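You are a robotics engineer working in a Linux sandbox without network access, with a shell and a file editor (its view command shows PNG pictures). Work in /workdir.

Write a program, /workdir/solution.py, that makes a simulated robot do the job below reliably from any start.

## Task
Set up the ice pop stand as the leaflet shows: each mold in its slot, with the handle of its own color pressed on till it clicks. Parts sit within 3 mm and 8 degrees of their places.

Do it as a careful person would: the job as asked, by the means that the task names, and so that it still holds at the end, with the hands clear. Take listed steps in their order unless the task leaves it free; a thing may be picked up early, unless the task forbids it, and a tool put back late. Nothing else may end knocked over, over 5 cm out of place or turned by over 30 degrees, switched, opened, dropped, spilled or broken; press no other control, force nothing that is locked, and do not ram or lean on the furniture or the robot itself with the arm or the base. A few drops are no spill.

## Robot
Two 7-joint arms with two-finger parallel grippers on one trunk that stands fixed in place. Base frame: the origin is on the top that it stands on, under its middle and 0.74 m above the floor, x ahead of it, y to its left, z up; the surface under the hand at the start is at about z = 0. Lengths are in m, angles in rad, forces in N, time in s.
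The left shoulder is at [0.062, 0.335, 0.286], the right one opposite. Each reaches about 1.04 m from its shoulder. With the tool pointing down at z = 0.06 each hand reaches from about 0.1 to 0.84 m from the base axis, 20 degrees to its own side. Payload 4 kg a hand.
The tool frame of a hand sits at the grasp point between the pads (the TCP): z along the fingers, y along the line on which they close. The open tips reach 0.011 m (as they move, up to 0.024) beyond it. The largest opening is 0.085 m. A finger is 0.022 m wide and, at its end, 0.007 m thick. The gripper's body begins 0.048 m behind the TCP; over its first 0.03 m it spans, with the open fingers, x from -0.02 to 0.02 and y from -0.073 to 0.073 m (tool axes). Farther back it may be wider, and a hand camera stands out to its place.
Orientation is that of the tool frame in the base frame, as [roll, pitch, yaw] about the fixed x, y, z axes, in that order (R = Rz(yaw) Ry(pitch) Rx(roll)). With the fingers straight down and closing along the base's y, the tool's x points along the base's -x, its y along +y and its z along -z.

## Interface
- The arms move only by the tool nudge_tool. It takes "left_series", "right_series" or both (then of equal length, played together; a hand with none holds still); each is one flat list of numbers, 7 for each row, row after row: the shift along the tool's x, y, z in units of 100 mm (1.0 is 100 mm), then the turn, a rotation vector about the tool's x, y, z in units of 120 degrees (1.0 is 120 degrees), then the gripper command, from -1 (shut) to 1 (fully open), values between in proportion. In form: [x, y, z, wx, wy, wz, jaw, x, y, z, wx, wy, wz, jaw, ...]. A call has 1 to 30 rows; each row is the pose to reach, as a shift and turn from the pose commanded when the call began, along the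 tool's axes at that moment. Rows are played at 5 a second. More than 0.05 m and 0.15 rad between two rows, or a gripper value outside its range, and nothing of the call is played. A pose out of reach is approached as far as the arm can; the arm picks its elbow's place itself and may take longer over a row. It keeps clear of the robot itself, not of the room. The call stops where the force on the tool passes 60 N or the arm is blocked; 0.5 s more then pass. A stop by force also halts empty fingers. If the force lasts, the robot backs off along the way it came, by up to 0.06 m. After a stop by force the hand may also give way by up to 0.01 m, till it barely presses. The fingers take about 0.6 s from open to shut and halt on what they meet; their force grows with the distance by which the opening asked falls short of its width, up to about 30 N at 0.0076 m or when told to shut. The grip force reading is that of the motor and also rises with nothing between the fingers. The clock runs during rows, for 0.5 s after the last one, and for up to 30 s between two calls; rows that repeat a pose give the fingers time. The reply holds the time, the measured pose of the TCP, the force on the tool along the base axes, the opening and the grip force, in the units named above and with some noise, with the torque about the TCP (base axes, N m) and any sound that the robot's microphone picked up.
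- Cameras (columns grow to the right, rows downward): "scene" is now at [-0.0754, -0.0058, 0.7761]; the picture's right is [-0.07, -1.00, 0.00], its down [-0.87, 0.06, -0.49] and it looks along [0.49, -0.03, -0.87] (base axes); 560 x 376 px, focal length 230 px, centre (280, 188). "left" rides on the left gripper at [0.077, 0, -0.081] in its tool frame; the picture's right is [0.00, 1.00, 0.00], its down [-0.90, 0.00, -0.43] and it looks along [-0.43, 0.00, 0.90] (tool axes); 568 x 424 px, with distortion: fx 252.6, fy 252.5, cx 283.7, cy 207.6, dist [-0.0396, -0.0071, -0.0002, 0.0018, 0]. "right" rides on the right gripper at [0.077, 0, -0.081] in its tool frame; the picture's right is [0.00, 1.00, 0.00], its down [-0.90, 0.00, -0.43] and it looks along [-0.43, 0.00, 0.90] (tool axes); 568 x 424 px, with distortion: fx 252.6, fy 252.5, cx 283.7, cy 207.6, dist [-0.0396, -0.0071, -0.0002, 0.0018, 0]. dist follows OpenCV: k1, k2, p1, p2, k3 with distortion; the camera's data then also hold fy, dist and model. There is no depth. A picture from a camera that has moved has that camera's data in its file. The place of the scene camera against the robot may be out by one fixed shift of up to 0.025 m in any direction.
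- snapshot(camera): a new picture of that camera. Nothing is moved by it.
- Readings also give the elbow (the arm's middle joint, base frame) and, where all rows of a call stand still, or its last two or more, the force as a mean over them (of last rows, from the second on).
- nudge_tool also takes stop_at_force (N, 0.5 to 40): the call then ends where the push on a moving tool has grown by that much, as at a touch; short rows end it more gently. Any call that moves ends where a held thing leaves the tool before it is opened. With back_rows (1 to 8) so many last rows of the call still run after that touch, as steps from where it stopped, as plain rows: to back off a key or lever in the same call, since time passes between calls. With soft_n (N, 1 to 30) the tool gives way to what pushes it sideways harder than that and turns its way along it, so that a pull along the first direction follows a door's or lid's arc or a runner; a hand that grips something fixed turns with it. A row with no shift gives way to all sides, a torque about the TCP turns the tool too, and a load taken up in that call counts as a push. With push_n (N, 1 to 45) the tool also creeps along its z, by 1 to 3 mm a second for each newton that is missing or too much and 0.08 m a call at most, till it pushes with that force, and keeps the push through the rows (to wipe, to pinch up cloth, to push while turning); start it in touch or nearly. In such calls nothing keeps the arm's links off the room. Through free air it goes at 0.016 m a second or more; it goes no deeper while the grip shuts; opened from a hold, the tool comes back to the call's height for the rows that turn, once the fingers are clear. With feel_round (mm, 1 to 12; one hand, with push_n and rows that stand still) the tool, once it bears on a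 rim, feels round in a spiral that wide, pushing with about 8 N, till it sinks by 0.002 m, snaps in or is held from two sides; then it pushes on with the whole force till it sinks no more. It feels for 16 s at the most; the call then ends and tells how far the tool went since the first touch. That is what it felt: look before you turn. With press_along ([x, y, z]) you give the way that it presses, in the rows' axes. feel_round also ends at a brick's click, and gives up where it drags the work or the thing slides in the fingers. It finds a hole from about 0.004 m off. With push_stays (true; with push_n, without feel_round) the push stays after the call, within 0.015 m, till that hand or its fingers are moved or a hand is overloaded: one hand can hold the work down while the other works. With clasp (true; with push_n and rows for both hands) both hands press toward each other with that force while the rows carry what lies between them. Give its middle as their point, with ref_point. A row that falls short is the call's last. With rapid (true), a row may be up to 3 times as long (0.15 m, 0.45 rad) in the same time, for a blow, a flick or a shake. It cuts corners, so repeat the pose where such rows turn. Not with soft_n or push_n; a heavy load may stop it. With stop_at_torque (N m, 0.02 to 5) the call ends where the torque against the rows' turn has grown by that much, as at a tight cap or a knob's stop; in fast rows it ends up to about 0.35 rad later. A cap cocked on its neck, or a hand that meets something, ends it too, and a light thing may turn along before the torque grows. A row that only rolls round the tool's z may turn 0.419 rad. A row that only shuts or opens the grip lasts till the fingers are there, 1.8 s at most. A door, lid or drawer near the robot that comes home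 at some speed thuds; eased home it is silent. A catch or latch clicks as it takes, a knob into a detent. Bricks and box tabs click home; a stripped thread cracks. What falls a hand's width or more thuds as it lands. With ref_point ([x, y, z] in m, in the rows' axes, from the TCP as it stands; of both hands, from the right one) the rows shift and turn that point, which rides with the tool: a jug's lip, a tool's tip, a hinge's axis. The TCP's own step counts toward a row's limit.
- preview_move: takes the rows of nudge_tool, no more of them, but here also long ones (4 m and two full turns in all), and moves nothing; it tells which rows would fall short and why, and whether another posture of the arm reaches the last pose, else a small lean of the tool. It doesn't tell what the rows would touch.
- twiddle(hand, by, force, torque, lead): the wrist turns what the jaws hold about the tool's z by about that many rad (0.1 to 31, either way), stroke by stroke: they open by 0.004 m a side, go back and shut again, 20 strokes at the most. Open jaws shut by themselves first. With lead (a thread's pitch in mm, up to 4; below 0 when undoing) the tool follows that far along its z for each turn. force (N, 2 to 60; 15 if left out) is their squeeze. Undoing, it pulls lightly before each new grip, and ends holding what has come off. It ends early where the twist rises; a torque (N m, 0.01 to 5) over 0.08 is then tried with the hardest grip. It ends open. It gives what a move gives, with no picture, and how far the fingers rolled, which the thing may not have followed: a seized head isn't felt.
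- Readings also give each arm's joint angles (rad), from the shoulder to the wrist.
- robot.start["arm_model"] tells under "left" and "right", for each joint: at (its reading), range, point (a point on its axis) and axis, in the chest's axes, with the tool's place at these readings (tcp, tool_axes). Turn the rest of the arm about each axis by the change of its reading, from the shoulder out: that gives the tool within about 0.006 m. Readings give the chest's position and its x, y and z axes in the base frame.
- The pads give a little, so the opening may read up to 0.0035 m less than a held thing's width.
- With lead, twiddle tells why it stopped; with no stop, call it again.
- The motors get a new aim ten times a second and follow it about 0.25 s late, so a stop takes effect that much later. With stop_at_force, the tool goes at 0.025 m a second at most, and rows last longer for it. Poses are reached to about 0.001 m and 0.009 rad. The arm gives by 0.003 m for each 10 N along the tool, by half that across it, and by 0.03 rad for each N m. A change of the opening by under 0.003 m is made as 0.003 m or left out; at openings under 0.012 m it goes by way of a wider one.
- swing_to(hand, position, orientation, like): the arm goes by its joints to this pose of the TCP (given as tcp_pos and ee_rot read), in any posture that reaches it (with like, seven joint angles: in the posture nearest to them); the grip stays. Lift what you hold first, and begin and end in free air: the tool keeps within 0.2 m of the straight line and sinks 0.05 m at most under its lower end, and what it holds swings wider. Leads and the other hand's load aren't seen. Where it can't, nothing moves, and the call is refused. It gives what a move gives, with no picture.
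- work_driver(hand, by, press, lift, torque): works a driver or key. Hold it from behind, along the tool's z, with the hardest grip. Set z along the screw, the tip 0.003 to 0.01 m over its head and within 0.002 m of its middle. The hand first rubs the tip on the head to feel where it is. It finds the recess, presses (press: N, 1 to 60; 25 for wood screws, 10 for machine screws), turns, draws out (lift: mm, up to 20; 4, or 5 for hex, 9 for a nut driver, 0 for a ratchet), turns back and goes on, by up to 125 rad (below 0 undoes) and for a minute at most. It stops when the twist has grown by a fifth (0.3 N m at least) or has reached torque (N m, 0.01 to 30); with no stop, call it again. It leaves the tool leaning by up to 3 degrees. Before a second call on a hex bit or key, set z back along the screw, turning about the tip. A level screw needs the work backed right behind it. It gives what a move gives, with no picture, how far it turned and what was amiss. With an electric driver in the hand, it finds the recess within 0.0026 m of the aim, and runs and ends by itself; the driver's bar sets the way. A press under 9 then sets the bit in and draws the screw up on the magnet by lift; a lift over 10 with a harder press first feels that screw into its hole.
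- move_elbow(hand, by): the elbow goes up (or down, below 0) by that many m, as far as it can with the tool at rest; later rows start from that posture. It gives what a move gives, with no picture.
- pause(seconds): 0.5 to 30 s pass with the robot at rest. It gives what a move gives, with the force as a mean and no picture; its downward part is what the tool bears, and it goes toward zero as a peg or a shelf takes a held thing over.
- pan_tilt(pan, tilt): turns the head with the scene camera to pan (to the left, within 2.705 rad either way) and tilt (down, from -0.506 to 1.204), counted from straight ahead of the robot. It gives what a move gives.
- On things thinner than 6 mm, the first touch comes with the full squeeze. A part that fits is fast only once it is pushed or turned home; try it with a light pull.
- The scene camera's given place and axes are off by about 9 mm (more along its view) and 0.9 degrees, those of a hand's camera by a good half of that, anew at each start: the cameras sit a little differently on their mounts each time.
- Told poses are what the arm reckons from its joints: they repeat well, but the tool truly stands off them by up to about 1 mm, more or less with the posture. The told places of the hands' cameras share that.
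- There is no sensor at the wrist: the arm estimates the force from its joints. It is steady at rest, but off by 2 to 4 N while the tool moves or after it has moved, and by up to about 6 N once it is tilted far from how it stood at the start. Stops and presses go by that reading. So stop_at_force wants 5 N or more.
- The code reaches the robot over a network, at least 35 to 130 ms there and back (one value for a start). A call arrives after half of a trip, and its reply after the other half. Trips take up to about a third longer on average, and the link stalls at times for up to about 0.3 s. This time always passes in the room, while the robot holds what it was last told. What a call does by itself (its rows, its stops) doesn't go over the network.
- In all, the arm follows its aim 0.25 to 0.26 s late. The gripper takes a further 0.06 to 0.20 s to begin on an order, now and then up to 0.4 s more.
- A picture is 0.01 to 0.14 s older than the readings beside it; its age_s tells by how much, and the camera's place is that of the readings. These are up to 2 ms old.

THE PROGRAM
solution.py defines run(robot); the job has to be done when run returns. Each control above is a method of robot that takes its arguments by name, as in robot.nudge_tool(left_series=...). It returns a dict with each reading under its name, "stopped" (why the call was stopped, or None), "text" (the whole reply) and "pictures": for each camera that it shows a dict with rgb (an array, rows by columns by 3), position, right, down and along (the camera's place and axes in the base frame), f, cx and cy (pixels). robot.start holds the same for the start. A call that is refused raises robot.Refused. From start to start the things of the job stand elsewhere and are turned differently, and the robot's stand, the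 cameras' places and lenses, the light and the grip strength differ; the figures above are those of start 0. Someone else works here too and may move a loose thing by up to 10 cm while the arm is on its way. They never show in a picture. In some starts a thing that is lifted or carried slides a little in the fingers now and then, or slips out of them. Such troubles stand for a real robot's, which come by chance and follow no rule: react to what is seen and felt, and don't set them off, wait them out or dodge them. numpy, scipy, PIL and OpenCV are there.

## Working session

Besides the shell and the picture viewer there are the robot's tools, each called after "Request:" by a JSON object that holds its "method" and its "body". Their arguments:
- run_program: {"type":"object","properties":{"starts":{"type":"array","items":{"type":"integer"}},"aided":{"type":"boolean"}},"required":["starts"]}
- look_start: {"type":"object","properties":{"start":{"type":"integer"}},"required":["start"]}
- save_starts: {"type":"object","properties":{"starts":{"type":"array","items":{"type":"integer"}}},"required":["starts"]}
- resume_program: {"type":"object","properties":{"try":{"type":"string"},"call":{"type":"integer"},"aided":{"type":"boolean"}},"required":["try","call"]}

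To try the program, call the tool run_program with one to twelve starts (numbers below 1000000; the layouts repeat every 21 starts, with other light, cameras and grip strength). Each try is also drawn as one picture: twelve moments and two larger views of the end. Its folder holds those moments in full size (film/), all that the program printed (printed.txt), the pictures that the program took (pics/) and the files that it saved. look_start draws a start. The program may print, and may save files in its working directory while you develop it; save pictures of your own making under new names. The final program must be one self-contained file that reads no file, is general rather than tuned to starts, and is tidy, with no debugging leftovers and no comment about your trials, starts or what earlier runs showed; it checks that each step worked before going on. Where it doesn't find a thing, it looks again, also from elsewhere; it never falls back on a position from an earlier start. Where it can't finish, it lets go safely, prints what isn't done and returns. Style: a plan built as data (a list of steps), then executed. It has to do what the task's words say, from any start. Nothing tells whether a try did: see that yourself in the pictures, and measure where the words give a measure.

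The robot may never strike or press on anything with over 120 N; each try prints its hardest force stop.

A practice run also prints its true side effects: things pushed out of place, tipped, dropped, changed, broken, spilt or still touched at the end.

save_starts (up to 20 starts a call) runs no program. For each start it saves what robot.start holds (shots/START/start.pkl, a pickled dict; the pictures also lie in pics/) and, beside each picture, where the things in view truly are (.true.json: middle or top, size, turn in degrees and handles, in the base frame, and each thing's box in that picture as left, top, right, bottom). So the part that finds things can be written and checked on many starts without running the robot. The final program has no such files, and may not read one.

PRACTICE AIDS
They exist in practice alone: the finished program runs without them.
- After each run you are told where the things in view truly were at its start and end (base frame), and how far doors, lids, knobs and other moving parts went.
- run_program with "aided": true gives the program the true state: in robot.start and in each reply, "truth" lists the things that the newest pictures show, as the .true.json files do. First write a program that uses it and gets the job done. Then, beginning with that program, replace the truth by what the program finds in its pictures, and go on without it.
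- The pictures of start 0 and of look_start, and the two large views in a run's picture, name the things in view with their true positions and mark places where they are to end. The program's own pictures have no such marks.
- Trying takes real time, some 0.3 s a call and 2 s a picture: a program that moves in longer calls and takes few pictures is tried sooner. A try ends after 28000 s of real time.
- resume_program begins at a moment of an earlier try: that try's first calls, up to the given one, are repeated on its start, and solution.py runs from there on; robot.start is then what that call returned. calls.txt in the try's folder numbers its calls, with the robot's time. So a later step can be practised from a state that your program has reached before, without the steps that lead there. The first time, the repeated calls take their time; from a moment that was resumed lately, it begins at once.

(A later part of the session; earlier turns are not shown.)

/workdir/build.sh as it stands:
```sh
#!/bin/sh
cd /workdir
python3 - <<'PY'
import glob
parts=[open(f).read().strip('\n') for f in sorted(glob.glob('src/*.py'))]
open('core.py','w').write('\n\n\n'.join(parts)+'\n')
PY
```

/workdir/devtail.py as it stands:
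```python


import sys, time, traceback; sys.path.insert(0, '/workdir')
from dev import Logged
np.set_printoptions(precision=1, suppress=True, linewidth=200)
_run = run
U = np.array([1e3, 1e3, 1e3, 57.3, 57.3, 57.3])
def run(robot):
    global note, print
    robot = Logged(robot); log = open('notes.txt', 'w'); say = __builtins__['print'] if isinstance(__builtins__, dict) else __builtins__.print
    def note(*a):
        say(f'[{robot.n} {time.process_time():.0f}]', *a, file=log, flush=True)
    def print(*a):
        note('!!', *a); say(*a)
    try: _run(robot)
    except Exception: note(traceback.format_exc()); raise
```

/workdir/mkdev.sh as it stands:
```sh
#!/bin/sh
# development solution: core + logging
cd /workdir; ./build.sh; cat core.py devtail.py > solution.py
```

```bash
cd /workdir && cat src/i_parts.py src/j_bench.py src/k_crew.py
```

```text
class Part:
    """One mold or handle: where it is believed to be, and how to see it."""

    # How far a pose may be from its estimate: anywhere, where it was last seen, or between the pads.
    FREE = np.array([0.01, 0.01, 0.01, 0.2, 0.2, 0.2])
    KNOWN = np.array([0.001, 0.001, 0.001, 0.03, 0.03, 0.03])
    HELD = np.array([0.004, 0.001, 0.004, 0.04, 0.12, 0.04])

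    def __init__(self, kind, colour):
        self.kind, self.colour, self.name = kind, colour, f"{colour} {kind.name}"
        self.place = self.last_seen = self.holder = self.twin = self.slot = None
        self.installed = self.clicked = False
        self.doubts, self.alarms = np.zeros(len(kind.grasps)), 0

    @property
    def pose(self):
        return self.place if self.holder is None else self.holder.pose @ self.holder.hold

    def lose(self):
        if self.pose is not None:
            self.last_seen = self.pose[:3, 3] * [1, 1, 0]
        if self.holder is not None:
            self.holder.load = None
        self.place, self.holder, self.installed = None, None, False

    def doubt(self, grasp):
        """Makes this grasp and those like it less attractive."""
        distance, angle = apart(self.kind.grasps, self.kind.grasps[grasp])
        self.doubts += 2.5 * ((distance < 0.012) & (angle < 20))

    def solids(self):
        return Solids.boxes() if self.pose is None else self.kind.solids.at(self.pose)

    def contour(self, view, T):
        """Points of the part that lie on its outline in the view, their pixels and outward normals."""
        rings = []
        for hull in self.kind.hulls:
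            uv = view.project(hull, T)
            order = cv2.convexHull(uv.astype(np.float32), returnPoints=False)[:, 0]
            if len(order) < 3 or np.abs(uv).max() >= 1000:
                return np.zeros((0, 3)), np.zeros((0, 2)), np.zeros((0, 2))
            order = np.r_[order, order[0]]
            sides = np.diff(uv[order], axis=0)
            rings.append((hull[order], uv[order[:-1]], unit(sides)[:, ::-1] * [1, -1], np.linalg.norm(sides, axis=1)))
        outline = []
        for k, (corners, _, normals, lengths) in enumerate(rings):
            run = np.r_[0, np.cumsum(lengths)]
            at = np.arange(1, run[-1], max(2.5, run[-1] / 120))
            points = np.stack([np.interp(at, run, c) for c in corners.T], 1)
            uv, normals = view.project(points, T), normals[np.searchsorted(run, at) - 1]
            clear = np.ones(len(at), bool)
            for _, starts, outward, _ in rings[:k] + rings[k + 1:]:
                for probe in (uv, uv + 3 * normals):
                    clear &= (probe @ outward.T - (starts * outward).sum(1)).max(1) > 0
            outline.append((points[clear], uv[clear], normals[clear]))
        return (np.vstack(column) for column in zip(*outline))

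    def edges(self, view, T, reach, blockers):
        """Where the part's colour ends near each visible point of its outline."""
        points, uv, normals = self.contour(view, T)
        P = carry(T, points)
        depth = np.linalg.norm(P - view.eye, axis=1, keepdims=True)
        shown = view.shows(P, blockers) & view.shows(view.eye + depth * view.rays(uv - 2 * normals), blockers)
        shown &= ~self.twin.solids().hide(view.eye, view.eye + view.rays(uv + 3 * normals), MM)
        points, uv, normals = points[shown], uv[shown], normals[shown]
        offsets = np.arange(-reach - 3.5, reach + 3.6, 0.5)
        paint, rgb = (view.scan(image, uv, normals, offsets) for image in (view.paint[self.colour], view.rgb))
        offsets, rows = offsets[3:-3], np.arange(len(uv))
        slope = rgb[:, 2:-4] - rgb[:, 4:-2]
        fall = paint[:, :-6] - paint[:, 6:]
        best = (fall + np.minimum(np.linalg.norm(slope, axis=2), 0.2) - 0.3 * np.abs(offsets) / reach).argmax(1)
        contrast = np.maximum((slope * unit(rgb[rows, best + 1] - rgb[rows, best + 6])[:, None]).sum(2), 0)
        offset = offsets[best]
        for _ in range(2):
            weight = contrast ** 2 * np.exp(-(offsets - offset[:, None]) ** 2 / 2.5) + 1e-12
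            offset = weight @ offsets / weight.sum(1)
        found = (fall[rows, best] > 0.3) & (reach > 2 or self.fills(view, T, blockers))
        return Marks(view, points, normals, uv + offset[:, None] * normals, found)

    def fills(self, view, T, blockers):
        """Whether the part's colour fills its outline, and is not just the blend at another thing's border."""
        core = carry(T, self.kind.core)
        painted = view.pick(view.paint[self.colour], view.project(core))[view.shows(core, blockers)] > 0.4
        return len(painted) < 4 or painted.mean() > 0.35

    def fit(self, start, views, blockers, spread=FREE, reaches=(8, 5, 3, 2), holder=None):
        return Fit(start, views, partial(self.edges, blockers=blockers), spread, reaches, holder)

    def traces(self, views):
        """Masks of the part's colour, and a function that tells how far poses stick out of them."""
        masks, fields = [], []
        for view in views:
            mask = view.paint[self.colour] > 0.5
            spots = np.argwhere(mask)
            twin = self.twin.solids().hide(view.eye, view.eye + view.rays(spots[:, ::-1]), MM)
            mask[tuple(spots[twin].T)] = False
            unknown = view.veil | (np.max(list(view.paint.values()), 0) > 0.5)
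            mask = cv2.morphologyEx((mask & ~view.veil).astype(np.uint8), cv2.MORPH_OPEN, np.ones((2, 2)))
            mask = cv2.morphologyEx(mask, cv2.MORPH_CLOSE, np.ones((3, 3)))
            field = 1 - 1 / (1 + cv2.distanceTransform(1 - mask, cv2.DIST_L2, 3) / 4)
            field[unknown] = np.minimum(field[unknown], 0.5)
            field[[0, -1]] = field[:, [0, -1]] = 0.5
            masks.append(mask)
            fields.append(field)

        def misfit(T, points=self.kind.cloud):
            return np.mean([view.pick(field, view.project(points, T)).mean(-1) for view, field in zip(views, fields)], 0)

        return masks, misfit

    @staticmethod
    def blobs(view, mask, area, heights):
        """Points at these heights on the rays through the mask's blobs, the largest blob first."""
        _, _, stats, middles = cv2.connectedComponentsWithStats(mask)
        areas = stats[1:, cv2.CC_STAT_AREA]
        rays = view.rays(middles[1:][np.argsort(-areas)[:(areas > area).sum()]])
        rays = rays[rays[:, 2] < -0.15]
        return np.vstack([view.eye + rays * (height - view.eye[2]) / rays[:, 2:] for height in heights])

    def glimpses(self, view):
        """Spots on the table at which a view from afar shows the part's colour."""
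        return self.blobs(view, self.traces([view])[0][0], 15, [0.02])

    def search(self, views, blockers, allowed):
        """The best fit anywhere in the views where `allowed(points)` holds; None if nothing has its colour."""
        masks, misfit = self.traces(views)
        spots = np.vstack([self.blobs(view, mask, 60, np.arange(0.015, 0.15, 0.012)) for view, mask in zip(views, masks)])
        spots = spots[allowed(spots)]
        spots = spots[np.argsort(misfit(shift(spots), 0.006 * grid([-1, 1], [-1, 1], [-1, 1])))]
        fits = []
        while len(spots) and len(fits) < 12 and not any(fit.support > 0.75 for fit in fits):
            fits += [self.fit(T, views, blockers) for T in self.guesses(spots[0], misfit)]
            spots = spots[np.linalg.norm(spots - spots[0], axis=1) > 0.04]
        return max(fits, key=lambda fit: fit.merit, default=None)

    def fit_held(self, views, blockers):
        """The part's pose in the hand, sought more widely if it is not where it was."""
        arm = self.holder
        fits = [self.fit(arm.hold, views, blockers, self.HELD, holder=arm)]
        if fits[0].support < 0.7:
            x, z, angle = grid([-0.012, 0, 0.012], [-0.012, 0, 0.012], np.arange(-45, 46, 15)).T
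            pads = shift(0.012 * Z)
            holds = np.concatenate([shift(np.c_[x, 0 * x, z]) @ pads @ spin(Y, angle) @ inv(pads) @ arm.hold,
                                    inv(self.kind.grasps[np.abs(self.kind.widths - arm.gap - 0.002) < 0.004])])
            misfit = self.traces(views[-1:])[1](views[-1].tools[arm.name] @ holds)
            fits += [self.fit(T, views, blockers, self.HELD, (14, 10, 6, 3, 2), arm) for T in holds[np.argsort(misfit)[:10]]]
        return max(fits, key=lambda fit: fit.merit * (1.1 if fit is fits[0] else 1))

    def guesses(self, spot, misfit):
        """Three unlike poses near the spot that keep the part inside its colour, by a random search."""
        yaw, tilt, roll = grid(np.arange(0, 360, 20), [0, 0, 75, 90, 108, 180], [0, 0, 90]).T
        poses = nudged(shift(spot) @ spin(Z, yaw) @ spin(X, tilt) @ spin(Z, roll), RANDOM.normal(size=(len(yaw), 6)) * 0.005)
        for size, count in ((1, 160), (1, 80), (0.8, 50), (0.6, 30), (0.5, 20), (0.4, 14), (0.3, 10), (0.2, 10), (0.15, 3)):
            steps = RANDOM.normal(size=(max(500 // len(poses), 3), len(poses), 6)) * size * [.012, .012, .012, .15, .15, .2]
            steps[0] = 0
            tries = nudged(poses, steps)
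            tries[..., 2, 3] -= np.minimum(carry(tries, self.kind.cloud)[..., 2].min(-1), 0)
            costs = misfit(tries)
            poses, costs = tries[costs.argmin(0), np.arange(len(poses))], costs.min(0)
            poses = poses[np.argsort(costs)]
            alike = (poses[:, :3, 2] @ poses[:, :3, 2].T > 0.95) & (np.abs(poses[:, :3, 0] @ poses[:, :3, 0].T) > 0.93)
            poses = poses[np.argsort(np.tril(alike, -1).sum(1) > (2 if count > 20 else 0), kind="stable")[:count]]
        return poses
# ---------------------------------------------------------------- what is known of the work place

class Bench:
    """The poses of everything on the table, and the obstacles that follow from them."""

    OVERHEAD = 0.11

    def __init__(self):
        self.table = self.stand = self.leaflet = None
        self.trays = []
        self.parts = [Part(kind, colour) for kind in (MOLD, HANDLE) for colour in COLOURS]
        for part, twin in zip(self.parts, self.parts[6:] + self.parts[:6]):
            part.twin = twin

    def walls(self):
        """The trunk, the head, the leaflet and the room: nothing goes high up, or past the table's back or right edge."""
        x, y = self.table[:2, 3] / MM
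        head = np.array([-0.05, 0, 0.78])
        unread = Solids.boxes((x + 140, x + 370, y - 290, y + 290, 0, 150), (x + 200, x + 310, y - 290, y + 290, 0, 275))
        return Solids.join([TRUNK, Solids.rod(head, head, 0.11), unread if self.leaflet is None else Leaflet.BODY.at(self.leaflet),
                            Solids.boxes((-900, 1200, -1200, 1200, 840, 1000), (x + 385, 1200, -1200, 1200, -100, 1000),
                                         (-900, 1200, y - 575, -1200, -100, 1000))])

    def airspace(self):
        """The obstacles for travelling, which happens above everything that may stand on the table."""
        layer = Solids.boxes((-100, 800, -900, 900, -100, self.OVERHEAD / MM))
        return Solids.join([self.walls(), layer] + [part.solids() for part in self.parts if part.holder is None])

    def ground(self):
        return Solids.join([Solids.boxes((-100, 800, -900, 900, -100, 0))] + [tray[:1] for tray in self.trays])

    def fixtures(self):
        return Solids.join([Stand.BODY.at(self.stand)] + [tray[1:] for tray in self.trays])

    def things(self, *without):
        return Solids.join([self.fixtures()] + [part.solids() for part in self.parts if part not in without])

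    def lost(self):
        return [part for part in self.parts if part.pose is None]

    def neighbours(self, part):
        """The loose parts close to this one, nearest first."""
        loose = [p for p in self.parts if p is not part and p.pose is not None and not p.installed]
        distances = {p: apart(p.pose, part.pose)[0] for p in loose if part.pose is not None}
        return sorted((p for p in distances if distances[p] < 0.13), key=distances.get)

    def on_table(self, P):
        x, y, _ = carry(inv(self.table), P).T
        return (np.abs(x) < 0.57) & (np.abs(y) < 0.4) & (self.walls().distance(P) > 0.004)

    def move_stand(self, T):
        for part in self.parts:
            if part.installed:
                part.place = T @ inv(self.stand) @ part.place
        self.stand = T

    def seat(self, part, like=None):
        """Where the part belongs; of its two ways round, the one nearer to the pose `like`."""
        T = self.stand @ shift(Stand.SLOTS[part.slot] + 0.049 * Z)
        if part.kind is HANDLE:
            T = T @ shift(0.037 * Z)
        return T @ FLIP if like is not None and T[:3, 0] @ like[:3, 0] < 0 else T

    def settle(self, part, pose):
        """Takes note of where a part was seen to rest, and of whether that is its seat."""
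        distance, angle = apart(pose, self.seat(part, pose))
        if part.kind is MOLD:
            part.installed = distance < 0.005 and angle < 8
        else:
            part.installed = part.clicked and distance < 0.008 and angle < 12
        part.place = self.seat(part) if part.installed else pose
# ---------------------------------------------------------------- moving and looking

class Crew:
    """The two arms and the cameras: moves that keep clear of everything, and looks at a spot."""

    def __init__(self, robot, bench):
        self.link, self.bench = Link(robot), bench
        self.left, self.right = self.arms = [Arm(name, self.link) for name in ("left", "right")]
        self.left.other, self.right.other = self.right, self.left
        self.head = Camera("scene")

    def snapshot(self, camera):
        picture = self.link.call("snapshot", camera=camera.name)["pictures"][camera.name]
        robot = Solids.join([TRUNK] * (camera is not self.head) + [arm.body() for arm in self.arms])
        return View(picture, camera, robot, {arm.name: arm.pose for arm in self.arms})

    def nearest(self, spot):
        return sorted(self.arms, key=lambda arm: np.linalg.norm(arm.chain.shoulder - spot))

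    def standing(self, arm):
        """What of the other arm cannot be moved out of this arm's way."""
        return arm.other.stump if arm.other.load is None else arm.other.solids()

    def move(self, arm, goal, later=(), keep_free=Solids.boxes(), world=None):
        """Swings to a posture, once the idle arm is clear of the way there and of the later postures."""
        world = self.bench.airspace() if world is None else world
        other = arm.other
        if other.load is None:
            knots = [arm.q] + arm.route(goal, world + self.standing(arm))
            way = [q for a, b in zip(knots, knots[1:]) for q in np.linspace(a, b, int(arm.travel(b, a) / 0.2) + 2)[1:]]
            sweep = Solids.join([arm.solids(q) for q in [*way, *later]] + [keep_free])
            if other.room(other.q[None], sweep, other.cargo())[0] < 0.029:
                self.make_way(other, sweep)
        arm.go(goal, world + other.solids())

    def make_way(self, arm, sweep=Solids.boxes()):
        """Takes an idle arm to a resting place outside the swept space."""
        side = np.sign(arm.chain.shoulder[1])
        x, y, z, yaw = grid([0.1, 0.22, 0.34, 0.46], [0.2, 0.32, 0.42, 0.52, 0.62], [0.3, 0.4], np.arange(0, 360, 45)).T
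        poses = shift(np.c_[x, side * y, z]) @ spin(Z, yaw) @ DOWN
        world = self.bench.airspace() + arm.other.solids()
        costs = 2 * np.abs(y - 0.45) + 2 * np.abs(x - 0.25)
        for space in (world + sweep, world):
            for _, q in islice(arm.choices(poses, costs, space, 0.029), 3):
                with suppress(Trouble):
                    return arm.go(q, world)

    def look(self, arm, target, distance, unlike=(), size=0.05, twist=0.0, along=-Z):
        """A view of the target, about `along` but in a direction (with `twist`, a roll) unlike those of the given views."""
        tilt, around, roll = grid(np.arange(4, 80, 12), np.arange(0, 360, 30), np.arange(0, 360, 30)).T
        aim = shift(target) @ spin(Z, around) @ spin(Y, tilt) @ spin(Z, roll - around) @ DOWN
        eyes = aim @ shift(-distance * Z) @ spin(X, -8)
        poses = eyes @ inv(arm.mount)
        costs = 2.7 * (1 - aim[:, :3, 2] @ along) + 0.8 * (1 + poses[:, 2, 2])
        for view in unlike:
            angle = np.degrees(np.arccos(np.clip(-aim[:, :3, 2] @ unit(view.eye - target), -1, 1)))
            rolled = np.degrees(np.arccos(np.clip(eyes[:, :3, 0] @ view.pose[:3, 0], -1, 1)))
            costs += 4 * np.maximum(1 - angle / 32, 0) + twist * np.maximum(1 - rolled / 65, 0)
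        blockers = self.bench.walls() + arm.column + (arm.other.stump if arm.other.load is None else arm.other.body())
        cloud = target + size * grid([-1, 0, 1], [-1, 0, 1], [0])
        costs += np.repeat([3 * blockers.hide(eye, cloud).mean() for eye in eyes[::12, :3, 3]], 12)
        for k, q in islice(arm.choices(poses, costs, self.bench.airspace() + self.standing(arm)), 4):
            with suppress(Trouble):
                self.move(arm, q, keep_free=Solids.rod(eyes[k, :3, 3], target, size))
                return self.snapshot(arm.camera)
        raise Trouble(f"the {arm.name} hand cannot look at {target.round(2)}")

    def looks(self, arm, target, distance, count, unlike=(), **options):
        views = []
        for _ in range(count):
            views.append(self.look(arm, target, distance, [*unlike, *views], **options))
        return views
```

```bash
cd /workdir && cat src/l_planner.py
```

```text
# ---------------------------------------------------------------- choosing grasps

def hand_room(poses, widths, openings, obstacles, backs=(0.012, 0.026, 0.04)):
    """How far the opened hand stays from the obstacles as it comes along its z to each pose and shuts there."""
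    room = np.zeros(len(poses))
    for width, opening in np.unique(np.c_[widths, openings], axis=0):
        steps = np.r_[finger_tip(width) - finger_tip(opening), -np.array(backs)]
        points = (hand_points(opening) + np.outer(steps, Z)[:, None]).reshape(-1, 3)
        alike = (widths == width) & (openings == opening)
        room[alike] = obstacles.distance(carry(poses[alike], points[points[:, 2] > -0.13]), 0.008).min(1)
    return room


def squeeze_cost(room):
    """A cost that rises as the free room shrinks."""
    return np.interp(room, [-0.002, 0, 0.002, 0.005], [20, 10, 2.5, 0], left=np.inf)


NEAR = shift(-0.04 * Z)
Pick = namedtuple("Pick", "cost arm grasp hover lifts postures")


class Planner:
    """Chooses how to pick a part up, pass it to the other hand, bring it to its seat or lay it aside."""

    LEANS, AROUND = np.r_[[[0, 0]], grid([20, 40], np.arange(0, 360, 45))].T
    UPS = (spin(Z, AROUND) @ spin(Y, LEANS))[:, :3, 2]
    PASSING, LAYING_ASIDE = 4, 14

    def __init__(self, crew):
        self.crew, self.bench = crew, crew.bench
        self.handovers = {}

    def world(self, arm):
        return self.bench.walls() + arm.other.stump

    def rise(self, points):
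        """How far the points must go up to be above everything on the table."""
        return np.maximum(self.bench.OVERHEAD + 0.02 - points[..., 2].min(-1), 0.03)

    def crowding(self, part, keep, things):
        """What the lack of room costs for the part's grasps `keep`; infinite where the hand does not fit."""
        kind = part.kind
        grasps = part.pose @ kind.grasps[keep], kind.widths[keep], kind.openings[keep]
        free = hand_room(*grasps, self.bench.ground(), ()) > 1.8 * MM
        free[free] = hand_room(*(a[free] for a in grasps), part.solids(), (0.02,)) > 1.2 * MM
        costs = np.full(len(keep), np.inf)
        costs[free] = squeeze_cost(hand_room(*(a[free] for a in grasps), things))
        return costs

    def lift(self, part, tool, things):
        """The shift that takes the part out from among its neighbours, and its cost."""
        if abs(part.pose[2, 2]) > 0.95:
            return 0.045 * Z, 0
        points = np.vstack([carry(part.pose, part.kind.skin), carry(tool, hand_solids(0.02)[:4].skin(0.01))])
        at_rest = np.minimum(things.distance(points, 0.005), 0.003)
        swept = points + (self.UPS[:, None] * np.arange(0.006, 0.07, 0.006)[:, None])[:, :, None]
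        costs = self.LEANS / 20 + np.maximum(at_rest - things.distance(swept, 0.005), 0).max((1, 2)) / MM
        return 0.045 * self.UPS[costs.argmin()], costs.min()

    def climb(self, arm, q, tool, points, things, ups):
        """A straight way up from among the things for these tool-frame points: its shift and its postures."""
        points = carry(tool, points)
        for up in ups:
            step = up / up[2] * self.rise(points)
            room = things.distance(points + np.linspace(0, 1, 12)[:, None, None] * step, 0.005)
            if room.min() > room[0].min() - 0.002:
                path = arm.trace(q, shift(step) @ tool, self.world(arm))
                if path is not None:
                    return step, path
        return None, None

    def fits_in(self, part, poses, width):
        """Whether the hand has room in these poses at the stand, also for letting go."""
        others = Solids.join([Stand.BODY.at(self.bench.stand)] + [p.solids() for p in self.bench.parts if p is not part])
        widths = np.full(len(poses), width)
        return (poses[:, 2, 2] < -0.68) & (hand_room(poses, widths, widths + 0.012, others) > MM)

    def way_in(self, arm, part, hold, width):
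        """Postures from above the stand down to the part's seat, for the part held so; None if there are none."""
        seat = self.bench.seat(part)
        poses = np.array([seat, seat @ FLIP]) @ inv(hold)
        poses = poses[self.fits_in(part, poses, width)]
        rise = np.tile(self.rise(carry(seat, part.kind.skin)) * Z, (2, 1))
        return next((path for _, path in arm.ways(poses, np.zeros(2), rise, self.world(arm))), None)

    def takeovers(self, part, hold, width):
        """The grasps fit for installing that the other hand has room for while the part is held so, and their costs."""
        kind = part.kind
        keep = np.flatnonzero(kind.final & (kind.openings - kind.widths > 0.008))
        rival = hand_solids(width + 0.012) + hand_solids(width)
        room = hand_room(hold @ kind.grasps[keep], kind.widths[keep], kind.openings[keep] + 0.005, rival)
        costs = 2 * kind.costs[keep] + squeeze_cost(room - 0.004)
        keep, costs = keep[costs < 10], costs[costs < 10]
        return keep[np.argsort(costs + part.doubts[keep])], costs.min(initial=np.inf)

    def onward(self, arm, part, grasp):
        """What it costs to get from this grasp to the part's seat."""
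        kind = part.kind
        if kind.final[grasp]:
            return self.LAYING_ASIDE * (self.way_in(arm, part, kind.holds[grasp], kind.widths[grasp]) is None)
        key = kind.holds[grasp].tobytes()
        if key not in self.handovers:
            self.handovers[key] = self.takeovers(part, kind.holds[grasp], kind.widths[grasp])[1]
        return min(self.PASSING + self.handovers[key], self.LAYING_ASIDE)

    def way_to(self, arm, q, part, grasp, things, lift):
        """The ways down to a grasp and up again: the shift to hover at, the shift after the lift, the postures."""
        kind, tool = part.kind, part.pose @ part.kind.grasps[grasp]
        near, out = (arm.trace(q, T, self.world(arm), 0.005) for T in (tool @ NEAR, shift(lift) @ tool))
        if near is None or out is None:
            return None
        hand = hand_points(kind.openings[grasp])
        hover, down = self.climb(arm, near[-1], tool @ NEAR, hand, things + part.solids(), [-tool[:3, 2], *self.UPS])
        if hover is None:
            return None
        laden = np.vstack([hand_points(kind.widths[grasp]), carry(kind.holds[grasp], kind.skin)])
        away, up = self.climb(arm, out[-1], shift(lift) @ tool, laden, things, self.UPS)
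        return None if away is None else (hover, [lift, lift + away], np.vstack([down[::-1], near[::-1], q, out, up]))

    def pick(self, part, *without):
        """The cheapest way to pick the part up, were the parts `without` gone; None if there is none."""
        kind, things = part.kind, self.bench.things(part, *without)
        poses = part.pose @ kind.grasps
        floors = kind.costs + part.doubts + 4 * (1 + poses[:, 2, 2]) + self.PASSING * ~kind.final
        order = np.argsort(np.where(poses[:, 2, 2] < -0.64, floors, np.inf))[:(poses[:, 2, 2] < -0.64).sum()]
        best = Pick(40, *[None] * 5)
        lifts = cache(lambda grasp: self.lift(part, poses[grasp], things))
        onward = cache(lambda arm, grasp: self.onward(arm, part, grasp) - self.PASSING * (not kind.final[grasp]))
        for keep in np.array_split(order, len(order) // 150 + 1):
            if not len(keep) or floors[keep[0]] + 1.5 > best.cost:
                break
            costs = floors[keep] + self.crowding(part, keep, things)
            keep, costs = keep[costs < best.cost], costs[costs < best.cost]
            for arm in self.crew.arms:
                failures = Counter()
                for k, q in arm.choices(poses[keep], costs, self.world(arm), 0.008):
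                    grasp, cost = keep[k], costs[k] + arm.strain(q) + 0.5 * arm.travel(q)
                    if cost + 0.2 > best.cost or len(failures) > 25:
                        break
                    if failures[grasp] > 2 or cost + lifts(grasp)[1] > best.cost:
                        continue
                    cost += lifts(grasp)[1] + onward(arm, grasp)
                    if cost < best.cost:
                        way = self.way_to(arm, q, part, grasp, things, lifts(grasp)[0])
                        if way is None:
                            failures[grasp] += 1
                        else:
                            best = Pick(cost, arm, grasp, *way)
        return None if best.arm is None else best

    def meeting(self, giver):
        """Where the other hand takes the giver's part: its grasp, the giver's posture and the taker's way in."""
        part, taker = giver.load, giver.other
        kind, world = part.kind, self.bench.airspace()
        usable = (k for k in self.takeovers(part, giver.hold, giver.gap)[0]
                  if self.way_in(taker, part, kind.holds[k], kind.widths[k]) is not None)
        for grasp in islice(usable, 8):
            places = RANDOM.uniform([0.2, -0.38, 0.17], [0.44, 0.38, 0.32], (6000, 3))
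            gives = frame(Rotation.random(6000, random_state=RANDOM).as_matrix(), places) @ inv(giver.hold)
            takes = gives @ giver.hold @ kind.grasps[grasp]
            inward = np.sign(giver.chain.shoulder[1]) * (takes[:, 1, 2] - gives[:, 1, 2])
            fair = (gives[:, 2, 2] < 0.1) & (takes[:, 2, 2] < 0.1) & (inward > 0.5)
            gives, takes, places = gives[fair], takes[fair], places[fair]
            index, postures = taker.chain.postures(takes)
            costs = np.full(len(takes), np.inf)
            np.minimum.at(costs, index, taker.strain(postures) + 0.5 * taker.travel(postures))
            costs += 12 * places[:, 2] + 4 * places[:, 0] + 6 * np.maximum(0.2 - np.abs(places[:, 1] - self.bench.stand[1, 3]), 0)
            for n, goal in islice(giver.choices(gives, costs, world + taker.stump), 30):
                out = giver.trace(goal, gives[n] @ shift(-0.07 * Z), world + taker.stump, cargo=hand_points(giver.gap, coarse=True))
                if out is not None:
                    body = giver.body(goal)[10:] + giver.body(out[-1])[10:]
                    body.radius = 1.2 * body.radius
                    for _, path in taker.ways(takes[[n]], np.zeros(1), -0.07 * takes[[n], :3, 2], world + body, 0.004):
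                        return grasp, goal, path
        return None

    def resting_place(self, arm):
        """Postures that bring the held part down onto a free piece of the table, as low-lying as may be."""
        bench, part = self.bench, arm.load
        tilt, around = grid(np.arange(0, 61, 6), np.arange(0, 360, 15)).T
        tools = spin(Z, around) @ spin(Y, tilt) @ spin(Z, -around) @ DOWN
        tools = np.concatenate([tools, frame(arm.hold[:3, :3].T)[None]])
        lows = [carry(tools, points)[..., 2].min(1) for points in (carry(arm.hold, np.vstack(part.kind.hulls)), hand_points(arm.gap))]
        tools = shift(np.outer(-np.minimum(lows[0], lows[1] - 0.002), Z)) @ tools
        costs = 100 * (tools @ arm.hold)[:, 2, 3] + 2 * (1 + tools[:, 2, 2])
        costs[-1] *= (part.kind is not MOLD) + (tools[-1, 2, 2] > -0.6)
        spots = carry(bench.table, grid(np.arange(-0.44, 0.45, 0.02), np.arange(-0.2, 0.22, 0.02), [0.02]))
        taken = Solids.join([bench.things(part), bench.walls(), *(a.column for a in self.crew.arms), *bench.trays])
        free = taken.distance(spots, 0.1)
        remote = 30 * (0.1 - free) + 4 * np.abs(spots[:, 1] - bench.stand[1, 3]) + RANDOM.random(len(spots))
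        n, k, yaw = grid(np.argsort(remote)[:12], np.argsort(costs)[:3], np.arange(0, 360, 45)).T
        poses = shift(spots[n] * [1, 1, 0]) @ spin(Z, yaw) @ tools[k]
        clear = taken.distance(carry(poses, arm.cargo())).min(1) > 0.02
        rise = np.tile((bench.OVERHEAD + 0.02) * Z, (clear.sum(), 1))
        return next((path for _, path in arm.ways(poses[clear], (remote[n] + costs[k])[clear], rise, self.world(arm))), None)
```

```bash
cd /workdir && cat src/m_job.py; cat dev.py
```

```text
# ---------------------------------------------------------------- keeping track of things

def note(*a): pass


class Scout:
    """Finds the things on the table, and keeps what is known of them up to date."""

    def __init__(self, crew):
        self.crew, self.bench = crew, crew.bench
        self.first_sight, self.readings = None, []

    def find_table(self):
        crew, bench = self.crew, self.bench
        view = crew.snapshot(crew.head)
        stand, sure = Stand.match(view, (0.33, 0), (0.16, 0.32))
        table, also = match_table(view)
        if sure < 0.7 or also < 0.3:
            crew.link.call("pan_tilt", pan=RANDOM.uniform(-0.15, 0.15), tilt=1.1)
            for arm in crew.arms:
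                arm.slide(shift(np.clip(arm.chain.shoulder[1] - arm.pose[1, 3], -0.1, 0.1) * Y) @ arm.pose)
            raise Trouble("the stand or the table is not in the picture")
        bench.stand, bench.table, self.first_sight = stand, table, stand
        crew.head.white = Stand.white([view], stand)

    def calibrate(self, name):
        """Learns where a hand's camera truly sits; the first such look also corrects the head's camera."""
        crew, bench, arm = self.crew, self.bench, getattr(self.crew, name)
        middle = bench.stand[:3, 3] + Stand.TOP * Z
        views = crew.looks(arm, middle, 0.22, 3, size=0.08, twist=-3)
        views += crew.looks(arm, middle, 0.22, 2, views, size=0.08, twist=3)
        stand, agreement = Stand.calibrate(views, middle[:2])
        note("calibrated", name, difference(np.eye(4), arm.camera.fix) * U, place_of(stand) * [1e3, 1e3, 1], agreement, arm.camera.white * 100)
        if agreement.min() < 0.55:
            raise Trouble("the views of the stand do not agree")
        if bench.stand is self.first_sight:
            error = stand[:3, 3] - bench.stand[:3, 3]
            bench.table, crew.head.fix = shift(error) @ bench.table, shift(error @ told_pose(crew.link.robot.start["pictures"]["scene"])[:3, :3])
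        bench.stand = stand

    def read_leaflet(self):
        """Reads which colour goes in which slot, with one hand's camera after the other."""
        crew, bench = self.crew, self.bench
        arm = crew.arms[1 - len(self.readings) % 2]
        panel = bench.table[:3, 3] + [0.17, -0.1, 0.07]
        self.readings.append(crew.look(arm, panel, 0.3, self.readings[-2:-1], along=unit(X - 0.7 * Z)))
        pose, colours, sure = Leaflet.read(self.readings[-1], bench.table[:2, 3] + [0.25, 0])
        note("leaflet", place_of(pose) * [1e3, 1e3, 1], colours, sure)
        if sure < (0.5 if len(self.readings) < 3 else 0.3):
            raise Trouble("the leaflet cannot be read")
        bench.leaflet = pose
        for part in bench.parts:
            part.slot = colours.index(part.colour)

    def survey(self):
        """Finds the trays beside the stand, and all parts."""
        crew, bench = self.crew, self.bench
        trays, all_views = [], []
        for arm, side in ((crew.right, -1), (crew.left, 1)):
            middle = bench.table[:3, 3] + [-0.02, side * 0.29, 0.03]
            views = crew.looks(arm, middle, 0.3, 3, size=0.1)
            tray, sure = match_tray(views, middle[:2])
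            note("tray", place_of(tray) * [1e3, 1e3, 1], sure)
            if sure < 0.3:
                raise Trouble("a tray is not to be seen")
            trays.append(tray)
            all_views += views
            bench.trays = [tray_solids(True).at(T) for T in trays]
            self.recognise(views)
        bench.leaflet = Leaflet.align(bench.leaflet, self.readings[-1:] + all_views, bench.things())
        self.find_lost()
        handles = [part.pose[:3, 3] for part in bench.parts if part.kind is HANDLE and part.pose is not None]
        with_posts = min(trays, key=lambda T: sum(np.linalg.norm(T[:3, 3] - spot) for spot in handles))
        bench.trays = [tray_solids(T is with_posts).at(T) for T in trays]

    def recognise(self, views):
        """Searches the views for the lost parts; where one is only glimpsed, that spot is remembered."""
        bench, glimpsed = self.bench, []
        for part in bench.lost():
            fit = part.search(views, bench.things(part), bench.on_table)
            if fit is None or not bench.on_table(fit.pose[None, :3, 3])[0]:
                continue
            note("search", part.name, fit.pose[:3, 3] * 1000, fit.pose[:3, 2], round(fit.support, 2), fit.hits)
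            if fit.support > 0.6 and (fit.hits >= 20).sum() >= 2:
                bench.settle(part, fit.pose)
            elif fit.support > 0.25:
                glimpsed.append((part, fit.pose[:3, 3]))
        for part, spot in glimpsed:
            if part.twin.solids().distance(spot) > 0.02:
                part.last_seen = spot * [1, 1, 0]

    def find_lost(self):
        """Looks for lost parts: where they were last seen, where the head sees their colour, then all over the table."""
        crew, bench = self.crew, self.bench
        if not bench.lost():
            return
        overview = crew.snapshot(crew.head)
        glimpses = {part: [spot for spot in part.glimpses(overview) if bench.on_table(spot[None])[0]
                           and not bench.walls().hide(overview.eye, spot[None])[0]][:2] for part in bench.lost()}
        sweep = carry(bench.table, np.r_[grid([-0.42, -0.21, 0, 0.21, 0.42], [-0.2, 0.08], [0]), grid([-0.38, 0.38], [0.26], [0])])
        visits = []
        while bench.lost() and len(visits) < 26:
            hints = [part.last_seen for part in bench.lost() if part.last_seen is not None]
            hints += [spot for part in bench.lost() for spot in glimpses[part]]
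            hints += sorted(sweep, key=lambda spot: np.linalg.norm(spot - (hints + [spot])[0]))
            fresh = ((spot, arm) for second in (0, 1) for spot in hints for arm in [crew.nearest(spot)[second]]
                     if not any(arm is other and np.linalg.norm((spot - seen)[:2]) < 0.05 for seen, other in visits))
            spot, arm = next(fresh, (None, None))
            if arm is None:
                return
            visits.append((spot, arm))
            note("looking at", spot * 1000, arm.name, [part.name for part in bench.lost()])
            with suppress(Trouble):
                self.recognise(crew.looks(arm, spot * [1, 1, 0] + 0.03 * Z, 0.25, 3, size=0.07))

    def check_around(self, target, views):
        """Brings the target and the loose parts near it up to date; raises if one is no longer where it was."""
        gone, middle = [], target.pose
        for part in self.bench.parts:
            if part.holder is None and part.pose is not None and not part.installed and apart(part.pose, middle)[0] < 0.2:
                fit = part.fit(part.pose, views, self.bench.things(part), Part.KNOWN)
                note("  around" if part is not target else "  target", part.name, difference(part.pose, fit.pose) * U, round(fit.support, 2), fit.sought)
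                if fit.good:
                    part.place = fit.pose
                elif part.alarms < 4 and fit.sought.sum() > 25 if part is target else part.alarms < 2 and fit.refuted:
                    part.alarms += 1
                    part.lose()
                    gone.append(part.name)
        if gone:
            raise Trouble(f"no longer in place: {', '.join(gone)}")

    def check_hold(self, arm, views):
        """Measures how the part lies in the hand; raises if the views show something else."""
        part = arm.load
        fit = part.fit_held(views, self.bench.things(part))
        note("  hold", part.name, difference(arm.hold, fit.pose) * U, round(fit.support, 2), fit.sought, round(arm.gap * 1000, 1))
        if fit.support > 0.45:
            arm.hold = fit.pose
        elif fit.sought.sum() > 30:
            raise Trouble(f"the {part.name} cannot be made out in the hand")

    def check_stand(self, views):
        """Measures where the stand is; raises if it has been moved."""
        bench = self.bench

        def fit_from(T, spread, reaches):
            blockers = Solids.join(part.solids().at(T @ inv(bench.stand)) if part.installed else part.solids() for part in bench.parts)
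            return Fit(T, views, partial(Stand.edges, blockers=blockers), spread, reaches)

        fit = fit_from(bench.stand, FLAT / 10, (6, 3, 2))
        note("  stand", difference(bench.stand, fit.pose) * U, round(fit.support, 2), fit.sought)
        if fit.support > 0.5:
            bench.move_stand(fit.pose)
        elif fit.sought.sum() > 40:
            patches = [(part.colour, carry(inv(bench.stand) @ part.pose, np.outer([0.02, 0.04], Z))) for part in bench.parts if part.installed]
            fit = fit_from(Stand.match(views[-1], bench.stand[:2, 3], (0.13, 0.13), patches)[0], FLAT, (12, 8, 5, 3, 2))
            if fit.support > 0.5:
                bench.move_stand(fit.pose)
            raise Trouble("the stand is not where it was")

    def check_seated(self, part, views):
        """Raises if the views show that the part is not in its seat."""
        bench = self.bench
        fit = part.fit(bench.seat(part), views, bench.things(part), Part.KNOWN)
        note("  seated", part.name, difference(bench.seat(part), fit.pose) * U, round(fit.support, 2), fit.sought)
        bench.settle(part, fit.pose if fit.good else bench.seat(part))
        if not part.installed or (fit.support < 0.3 and fit.sought.sum() > 30 and part.alarms < 4):
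            part.alarms += 1
            part.lose()
            raise Trouble(f"the {part.name} is not in its seat")


# ---------------------------------------------------------------- the job

class Job:
    """The steps of the job, and the handling of parts that they are made of."""

    TOUCH, PRESSES = 8, (20, 28, 36, 40)

    def __init__(self, robot):
        self.bench = Bench()
        self.crew = Crew(robot, self.bench)
        self.scout, self.planner = Scout(self.crew), Planner(self.crew)

    def back_out(self):
        """Takes the hands back up the way they came."""
        for arm in self.crew.arms:
            if arm.load is None and arm.jaw == -1:
                arm.release()
            while arm.way_back:
                arm.slide(arm.way_back.pop())

    def grip(self, arm, part, grasp, floor=Solids.boxes()):
        """The last stretch to a grasp, by touch; checks that the fingers have shut on the expected width."""
        kind = part.kind
        target, width = part.pose @ kind.grasps[grasp], kind.widths[grasp]
        hold = target @ kind.holds[grasp]
        target = shift(max(1.5 * MM - hand_room(target[None], width[None], kind.openings[[grasp]], floor, ())[0], 0) * Z) @ target
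        part.doubt(grasp)
        arm.slide(target @ NEAR)
        arm.way_back.append(arm.pose)
        arm.slide(target, 0.005, stop_at_force=self.TOUCH)
        note("  down", str(self.crew.link.stopped)[:18], difference(target, arm.pose) * U)
        if apart(arm.pose, target)[0] < 0.004:
            arm.set_gap(0)
            note("  shut", round(arm.gap * 1000, 1), round(width * 1000, 1), arm.read("ft_force"))
            if max(width - 0.005, MM) < arm.gap < width + 0.004:
                arm.take(part, inv(arm.pose) @ hold)
                arm.way_back = []
                return
            arm.set_gap(kind.openings[grasp])
        if part.holder is None:
            part.lose()
        raise Trouble(f"the fingers did not get hold of the {part.name}")

    def pick_up(self, part, pick):
        crew, kind, arm = self.crew, part.kind, pick.arm
        note("pick", part.name, arm.name, round(pick.cost, 1), "width", round(kind.widths[pick.grasp] * 1000), round(kind.openings[pick.grasp] * 1000), "at", kind.grasps[pick.grasp][:3, 3] * 1000, "tool z", (part.pose @ kind.grasps[pick.grasp])[:3, 2], part.pose[:3, 3] * 1000)
        arm.set_gap(kind.openings[pick.grasp])
        crew.move(arm, pick.postures[0], pick.postures[::2])
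        arm.way_back = [arm.pose]
        views = [crew.snapshot(arm.camera)]
        self.scout.check_around(part, views)
        arm.slide(part.pose @ kind.grasps[pick.grasp] @ NEAR)
        self.scout.check_around(part, views + [crew.snapshot(arm.camera)])
        self.grip(arm, part, pick.grasp, self.bench.ground())
        arm.way_back = [shift(lift) @ arm.pose for lift in pick.lifts[::-1]]
        arm.slide(arm.way_back[-1], 0.008)
        arm.slide(arm.way_back[0])
        arm.way_back = []
        self.scout.check_hold(arm, [crew.snapshot(arm.camera)])

    def hand_over(self, giver, grasp, goal, path):
        crew, part, taker = self.crew, giver.load, giver.other
        note("hand over at", giver.chain.forward(goal)[2][:3, 3] * 1000, giver.chain.forward(goal)[2][:3, 2], taker.chain.forward(path[-1])[2][:3, 2], part.kind.costs[grasp])

        def look():
            self.scout.check_hold(giver, [crew.snapshot(giver.camera), crew.snapshot(taker.camera)])
            if (grasp not in self.planner.takeovers(part, giver.hold, giver.gap)[0]
                    or taker.trace(taker.q, part.pose @ part.kind.grasps[grasp], self.bench.airspace()) is None):
                raise Trouble(f"the {part.name} has slid in the fingers")

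        crew.move(giver, goal)
        taker.set_gap(part.kind.openings[grasp] + 0.005)
        crew.move(taker, path[0])
        taker.way_back = [taker.pose]
        look()
        taker.slide(part.pose @ part.kind.grasps[grasp] @ NEAR @ shift(-0.005 * Z))
        look()
        self.grip(taker, part, grasp)
        giver.way_back = [giver.pose @ shift(-0.07 * Z)]
        giver.release()
        self.back_out()
        self.scout.check_hold(taker, [crew.snapshot(giver.camera), crew.snapshot(taker.camera)])

    def lay_aside(self, arm):
        """Puts the held part down on a free piece of the table."""
        part, path = arm.load, self.planner.resting_place(arm)
        if path is None:
            raise Trouble(f"there is no room to put the {part.name} down")
        note("lay aside", part.name, arm.chain.forward(path[-1])[2][:3, 3] * 1000)
        self.crew.move(arm, path[0], path[::2])
        arm.way_back = [arm.pose]
        arm.slide(arm.chain.forward(path[-1])[2], 0.005, stop_at_force=self.TOUCH)
        arm.release()
        part.lose()
        part.doubts[:] = 0
        arm.way_back.append(arm.pose @ NEAR)
        self.back_out()

    def put_in(self, arm, path):
        """Lowers the held part into its seat, correcting by sight on the way; a handle is pressed till it clicks."""
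        crew, bench, scout, part = self.crew, self.bench, self.scout, arm.load

        def aim(height):
            return shift(height * Z) @ bench.seat(part, part.pose) @ inv(arm.hold)

        def height():
            return (part.pose - bench.seat(part))[2, 3]

        def correct():
            view = crew.snapshot(arm.camera)
            scout.check_hold(arm, [view])
            scout.check_stand([view])
            if not self.planner.fits_in(part, aim(0)[None], arm.gap)[0] or arm.trace(arm.q, aim(0), self.planner.world(arm), 0) is None:
                raise Trouble(f"the {part.name} has slid in the fingers")
            arm.slide(aim(height()))
            return view

        crew.move(arm, path[0], path[::2])
        arm.way_back = [arm.pose]
        view = correct()
        if part.kind is HANDLE:
            scout.check_seated(part.twin, [view])
        arm.way_back.append(arm.pose)
        clicks = crew.link.clicks
        for pause in part.kind.pauses:
            if arm.slide(aim(pause), 0.005, stop_at_force=self.TOUCH):
                raise Trouble(f"the {part.name} met something")
            correct()
        arm.slide(aim(-0.005), 0.005, stop_at_force=self.TOUCH)
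        note("  seat", str(crew.link.stopped)[:18], difference(bench.seat(part, part.pose), part.pose) * U, arm.read("ft_force"))
        if height() > (0.006 if part.kind is MOLD else 0.012):
            raise Trouble(f"the {part.name} does not go in")
        if part.kind is HANDLE:
            for force in self.PRESSES:
                if crew.link.clicks == clicks:
                    arm.slide(shift(-0.016 * Z) @ arm.pose, 0.002, stop_at_force=force)
                    note("  press", force, str(crew.link.stopped)[:18], difference(bench.seat(part, part.pose), part.pose) * U, arm.read("ft_force"), crew.link.clicks - clicks)
            if crew.link.clicks == clicks:
                raise Trouble(f"the {part.name} did not click")
            part.clicked = True
        arm.release()
        arm.way_back = [shift((arm.way_back[-1] - arm.pose)[2, 3] * Z) @ arm.pose]
        self.back_out()
        scout.check_seated(part, [crew.snapshot(arm.camera)])

    def examine(self, arm):
        """A second opinion, from the other hand's camera, on how a part is held; if that fails it is put down."""
        crew = self.crew
        try:
            views = crew.looks(arm.other, arm.load.pose[:3, 3], 0.22, 2, size=0.02)
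            self.scout.check_hold(arm, [crew.snapshot(arm.camera), *views])
        except Trouble:
            if arm.load is not None:
                self.lay_aside(arm)

    def fetch(self, parts):
        """Picks up the first of the parts that is easy to reach; a neighbour that is in the way is laid aside."""
        self.scout.find_lost()
        picks = []
        for part in parts:
            pick = None if part.pose is None or part.installed else self.planner.pick(part)
            if pick is not None and pick.cost < 12:
                return self.pick_up(part, pick)
            picks.append((np.inf if pick is None else pick.cost, part, pick))
        cost, part, pick = min(picks, key=lambda option: option[0])
        for _, blocked, _ in picks if cost > 20 else ():
            for other in self.bench.neighbours(blocked):
                freed = self.planner.pick(blocked, other)
                away = self.planner.pick(other) if freed is not None and freed.cost < cost - 8 else None
                if away is not None:
                    self.pick_up(other, away)
                    return self.lay_aside(away.arm)
        if pick is not None:
            return self.pick_up(part, pick)
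        if not all(part.installed for part in parts):
            for part in parts:
                part.lose()
            raise Trouble("no part of this step can be picked up")

    def deliver(self, arm):
        """Takes the held part one stage on: into its seat, else to the other hand, else back to the table."""
        path = self.planner.way_in(arm, arm.load, arm.hold, arm.gap)
        if path is not None:
            return self.put_in(arm, path)
        meeting = self.planner.meeting(arm)
        return self.lay_aside(arm) if meeting is None else self.hand_over(arm, *meeting)

    def fill(self, kind, slots):
        """Installs the parts of one kind in these slots; a handle's mold comes first if it is missing."""
        parts = [part for slot in slots for part in self.bench.parts if part.kind is kind and part.slot == slot]
        for arm in self.crew.arms:
            if arm.load is not None:
                self.examine(arm)
        for _ in range(8 * len(parts)):
            waiting = [part for part in parts if not part.installed]
            waiting = [part.twin for part in waiting if kind is HANDLE and not part.twin.installed] or waiting
            arm = next((arm for arm in self.crew.arms if arm.load is not None), None)
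            if not waiting:
                return
            if arm is None:
                self.fetch(waiting)
            elif arm.load in waiting:
                self.deliver(arm)
            else:
                self.lay_aside(arm)
        raise Trouble("the parts do not get to their seats")

    def inspect(self):
        """Checks the finished stand from three sides, and makes good what is amiss."""
        self.fill(HANDLE, range(6))
        middle = self.bench.stand[:3, 3] + 0.08 * Z
        views = self.crew.looks(self.crew.arms[RANDOM.integers(2)], middle, 0.25, 3, size=0.08)
        self.scout.check_stand(views)
        for part in self.bench.parts:
            self.scout.check_seated(part, views)

    def withdraw(self):
        """Puts down whatever is still held, and takes the hands clear."""
        for arm in self.crew.arms:
            if arm.load is not None:
                self.lay_aside(arm)
        for arm in self.crew.arms if self.bench.table is not None else ():
            self.crew.make_way(arm)

    def attempt(self, title, action, tries):
        """Carries out one step, and tries again from a safe position after any trouble."""
        for _ in range(tries):
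            try:
                self.back_out()
                action()
                return True
            except Trouble as trouble:
                print(f"{title}: {trouble}")
        return False


def run(robot):
    job = Job(robot)
    scout, back_row, front_row = job.scout, (2, 1, 0), (5, 4, 3)
    plan = [
        ("find the table and the stand", scout.find_table, 4),
        ("calibrate the left hand's camera", partial(scout.calibrate, "left"), 4),
        ("calibrate the right hand's camera", partial(scout.calibrate, "right"), 4),
        ("read the leaflet", scout.read_leaflet, 6),
        ("find the trays and the parts", scout.survey, 3),
        ("put the back row's molds in", partial(job.fill, MOLD, back_row), 14),
        ("put the front row's molds in", partial(job.fill, MOLD, front_row), 14),
        ("press the back row's handles on", partial(job.fill, HANDLE, back_row), 16),
        ("press the front row's handles on", partial(job.fill, HANDLE, front_row), 16),
        ("check the finished stand", job.inspect, 6),
    ]
    while plan and job.attempt(*plan[0]):
        plan.pop(0)
    undone = [title for title, _, _ in plan]
    if not job.attempt("take the hands clear", job.withdraw, 4):
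        undone.append("take the hands clear")
    if undone:
        print("Not done:", "; ".join(undone))
        print("Not in place:", ", ".join(part.name for part in job.bench.parts if not part.installed) or "nothing")
"""Development wrapper: logs every call and reply."""
import pickle, time, sys, traceback
class Logged:
    def __init__(s, robot, path='calls.pkl'):
        s.robot=robot; s.Refused=robot.Refused; s.f=open(path,'wb'); s.n=0
        s.start=s._keep('start',{},robot.start)
    def _keep(s,name,args,r):
        pickle.dump((name,args,r,time.time()),s.f); s.f.flush()
        if isinstance(r,dict):
            s.truth=r.get('truth'); r={k:v for k,v in r.items() if k!='truth'}
        return r
    def __getattr__(s,name):
        def call(**a):
            try: r=getattr(s.robot,name)(**a)
            except s.Refused as e:
                s._keep(name,a,str(e)); raise
            s.n+=1
            return s._keep(name,a,r)
        return call
def load(path):
    out=[]
    with open(path,'rb') as f:
        while True:
            try: out.append(pickle.load(f))
            except (EOFError,pickle.UnpicklingError): return out
```

```bash
cd /workdir && ./mkdev.sh && python3 -c "import solution" && ls runs
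```

```text
003_start0
004_start0
006_start0
007_start0
008_start1
008_start14
009_start10
009_start11
009_start12
009_start13
009_start2
009_start3
009_start4
009_start5
009_start6
009_start7
009_start8
009_start9
010_start1
010_start3
010_start4
```

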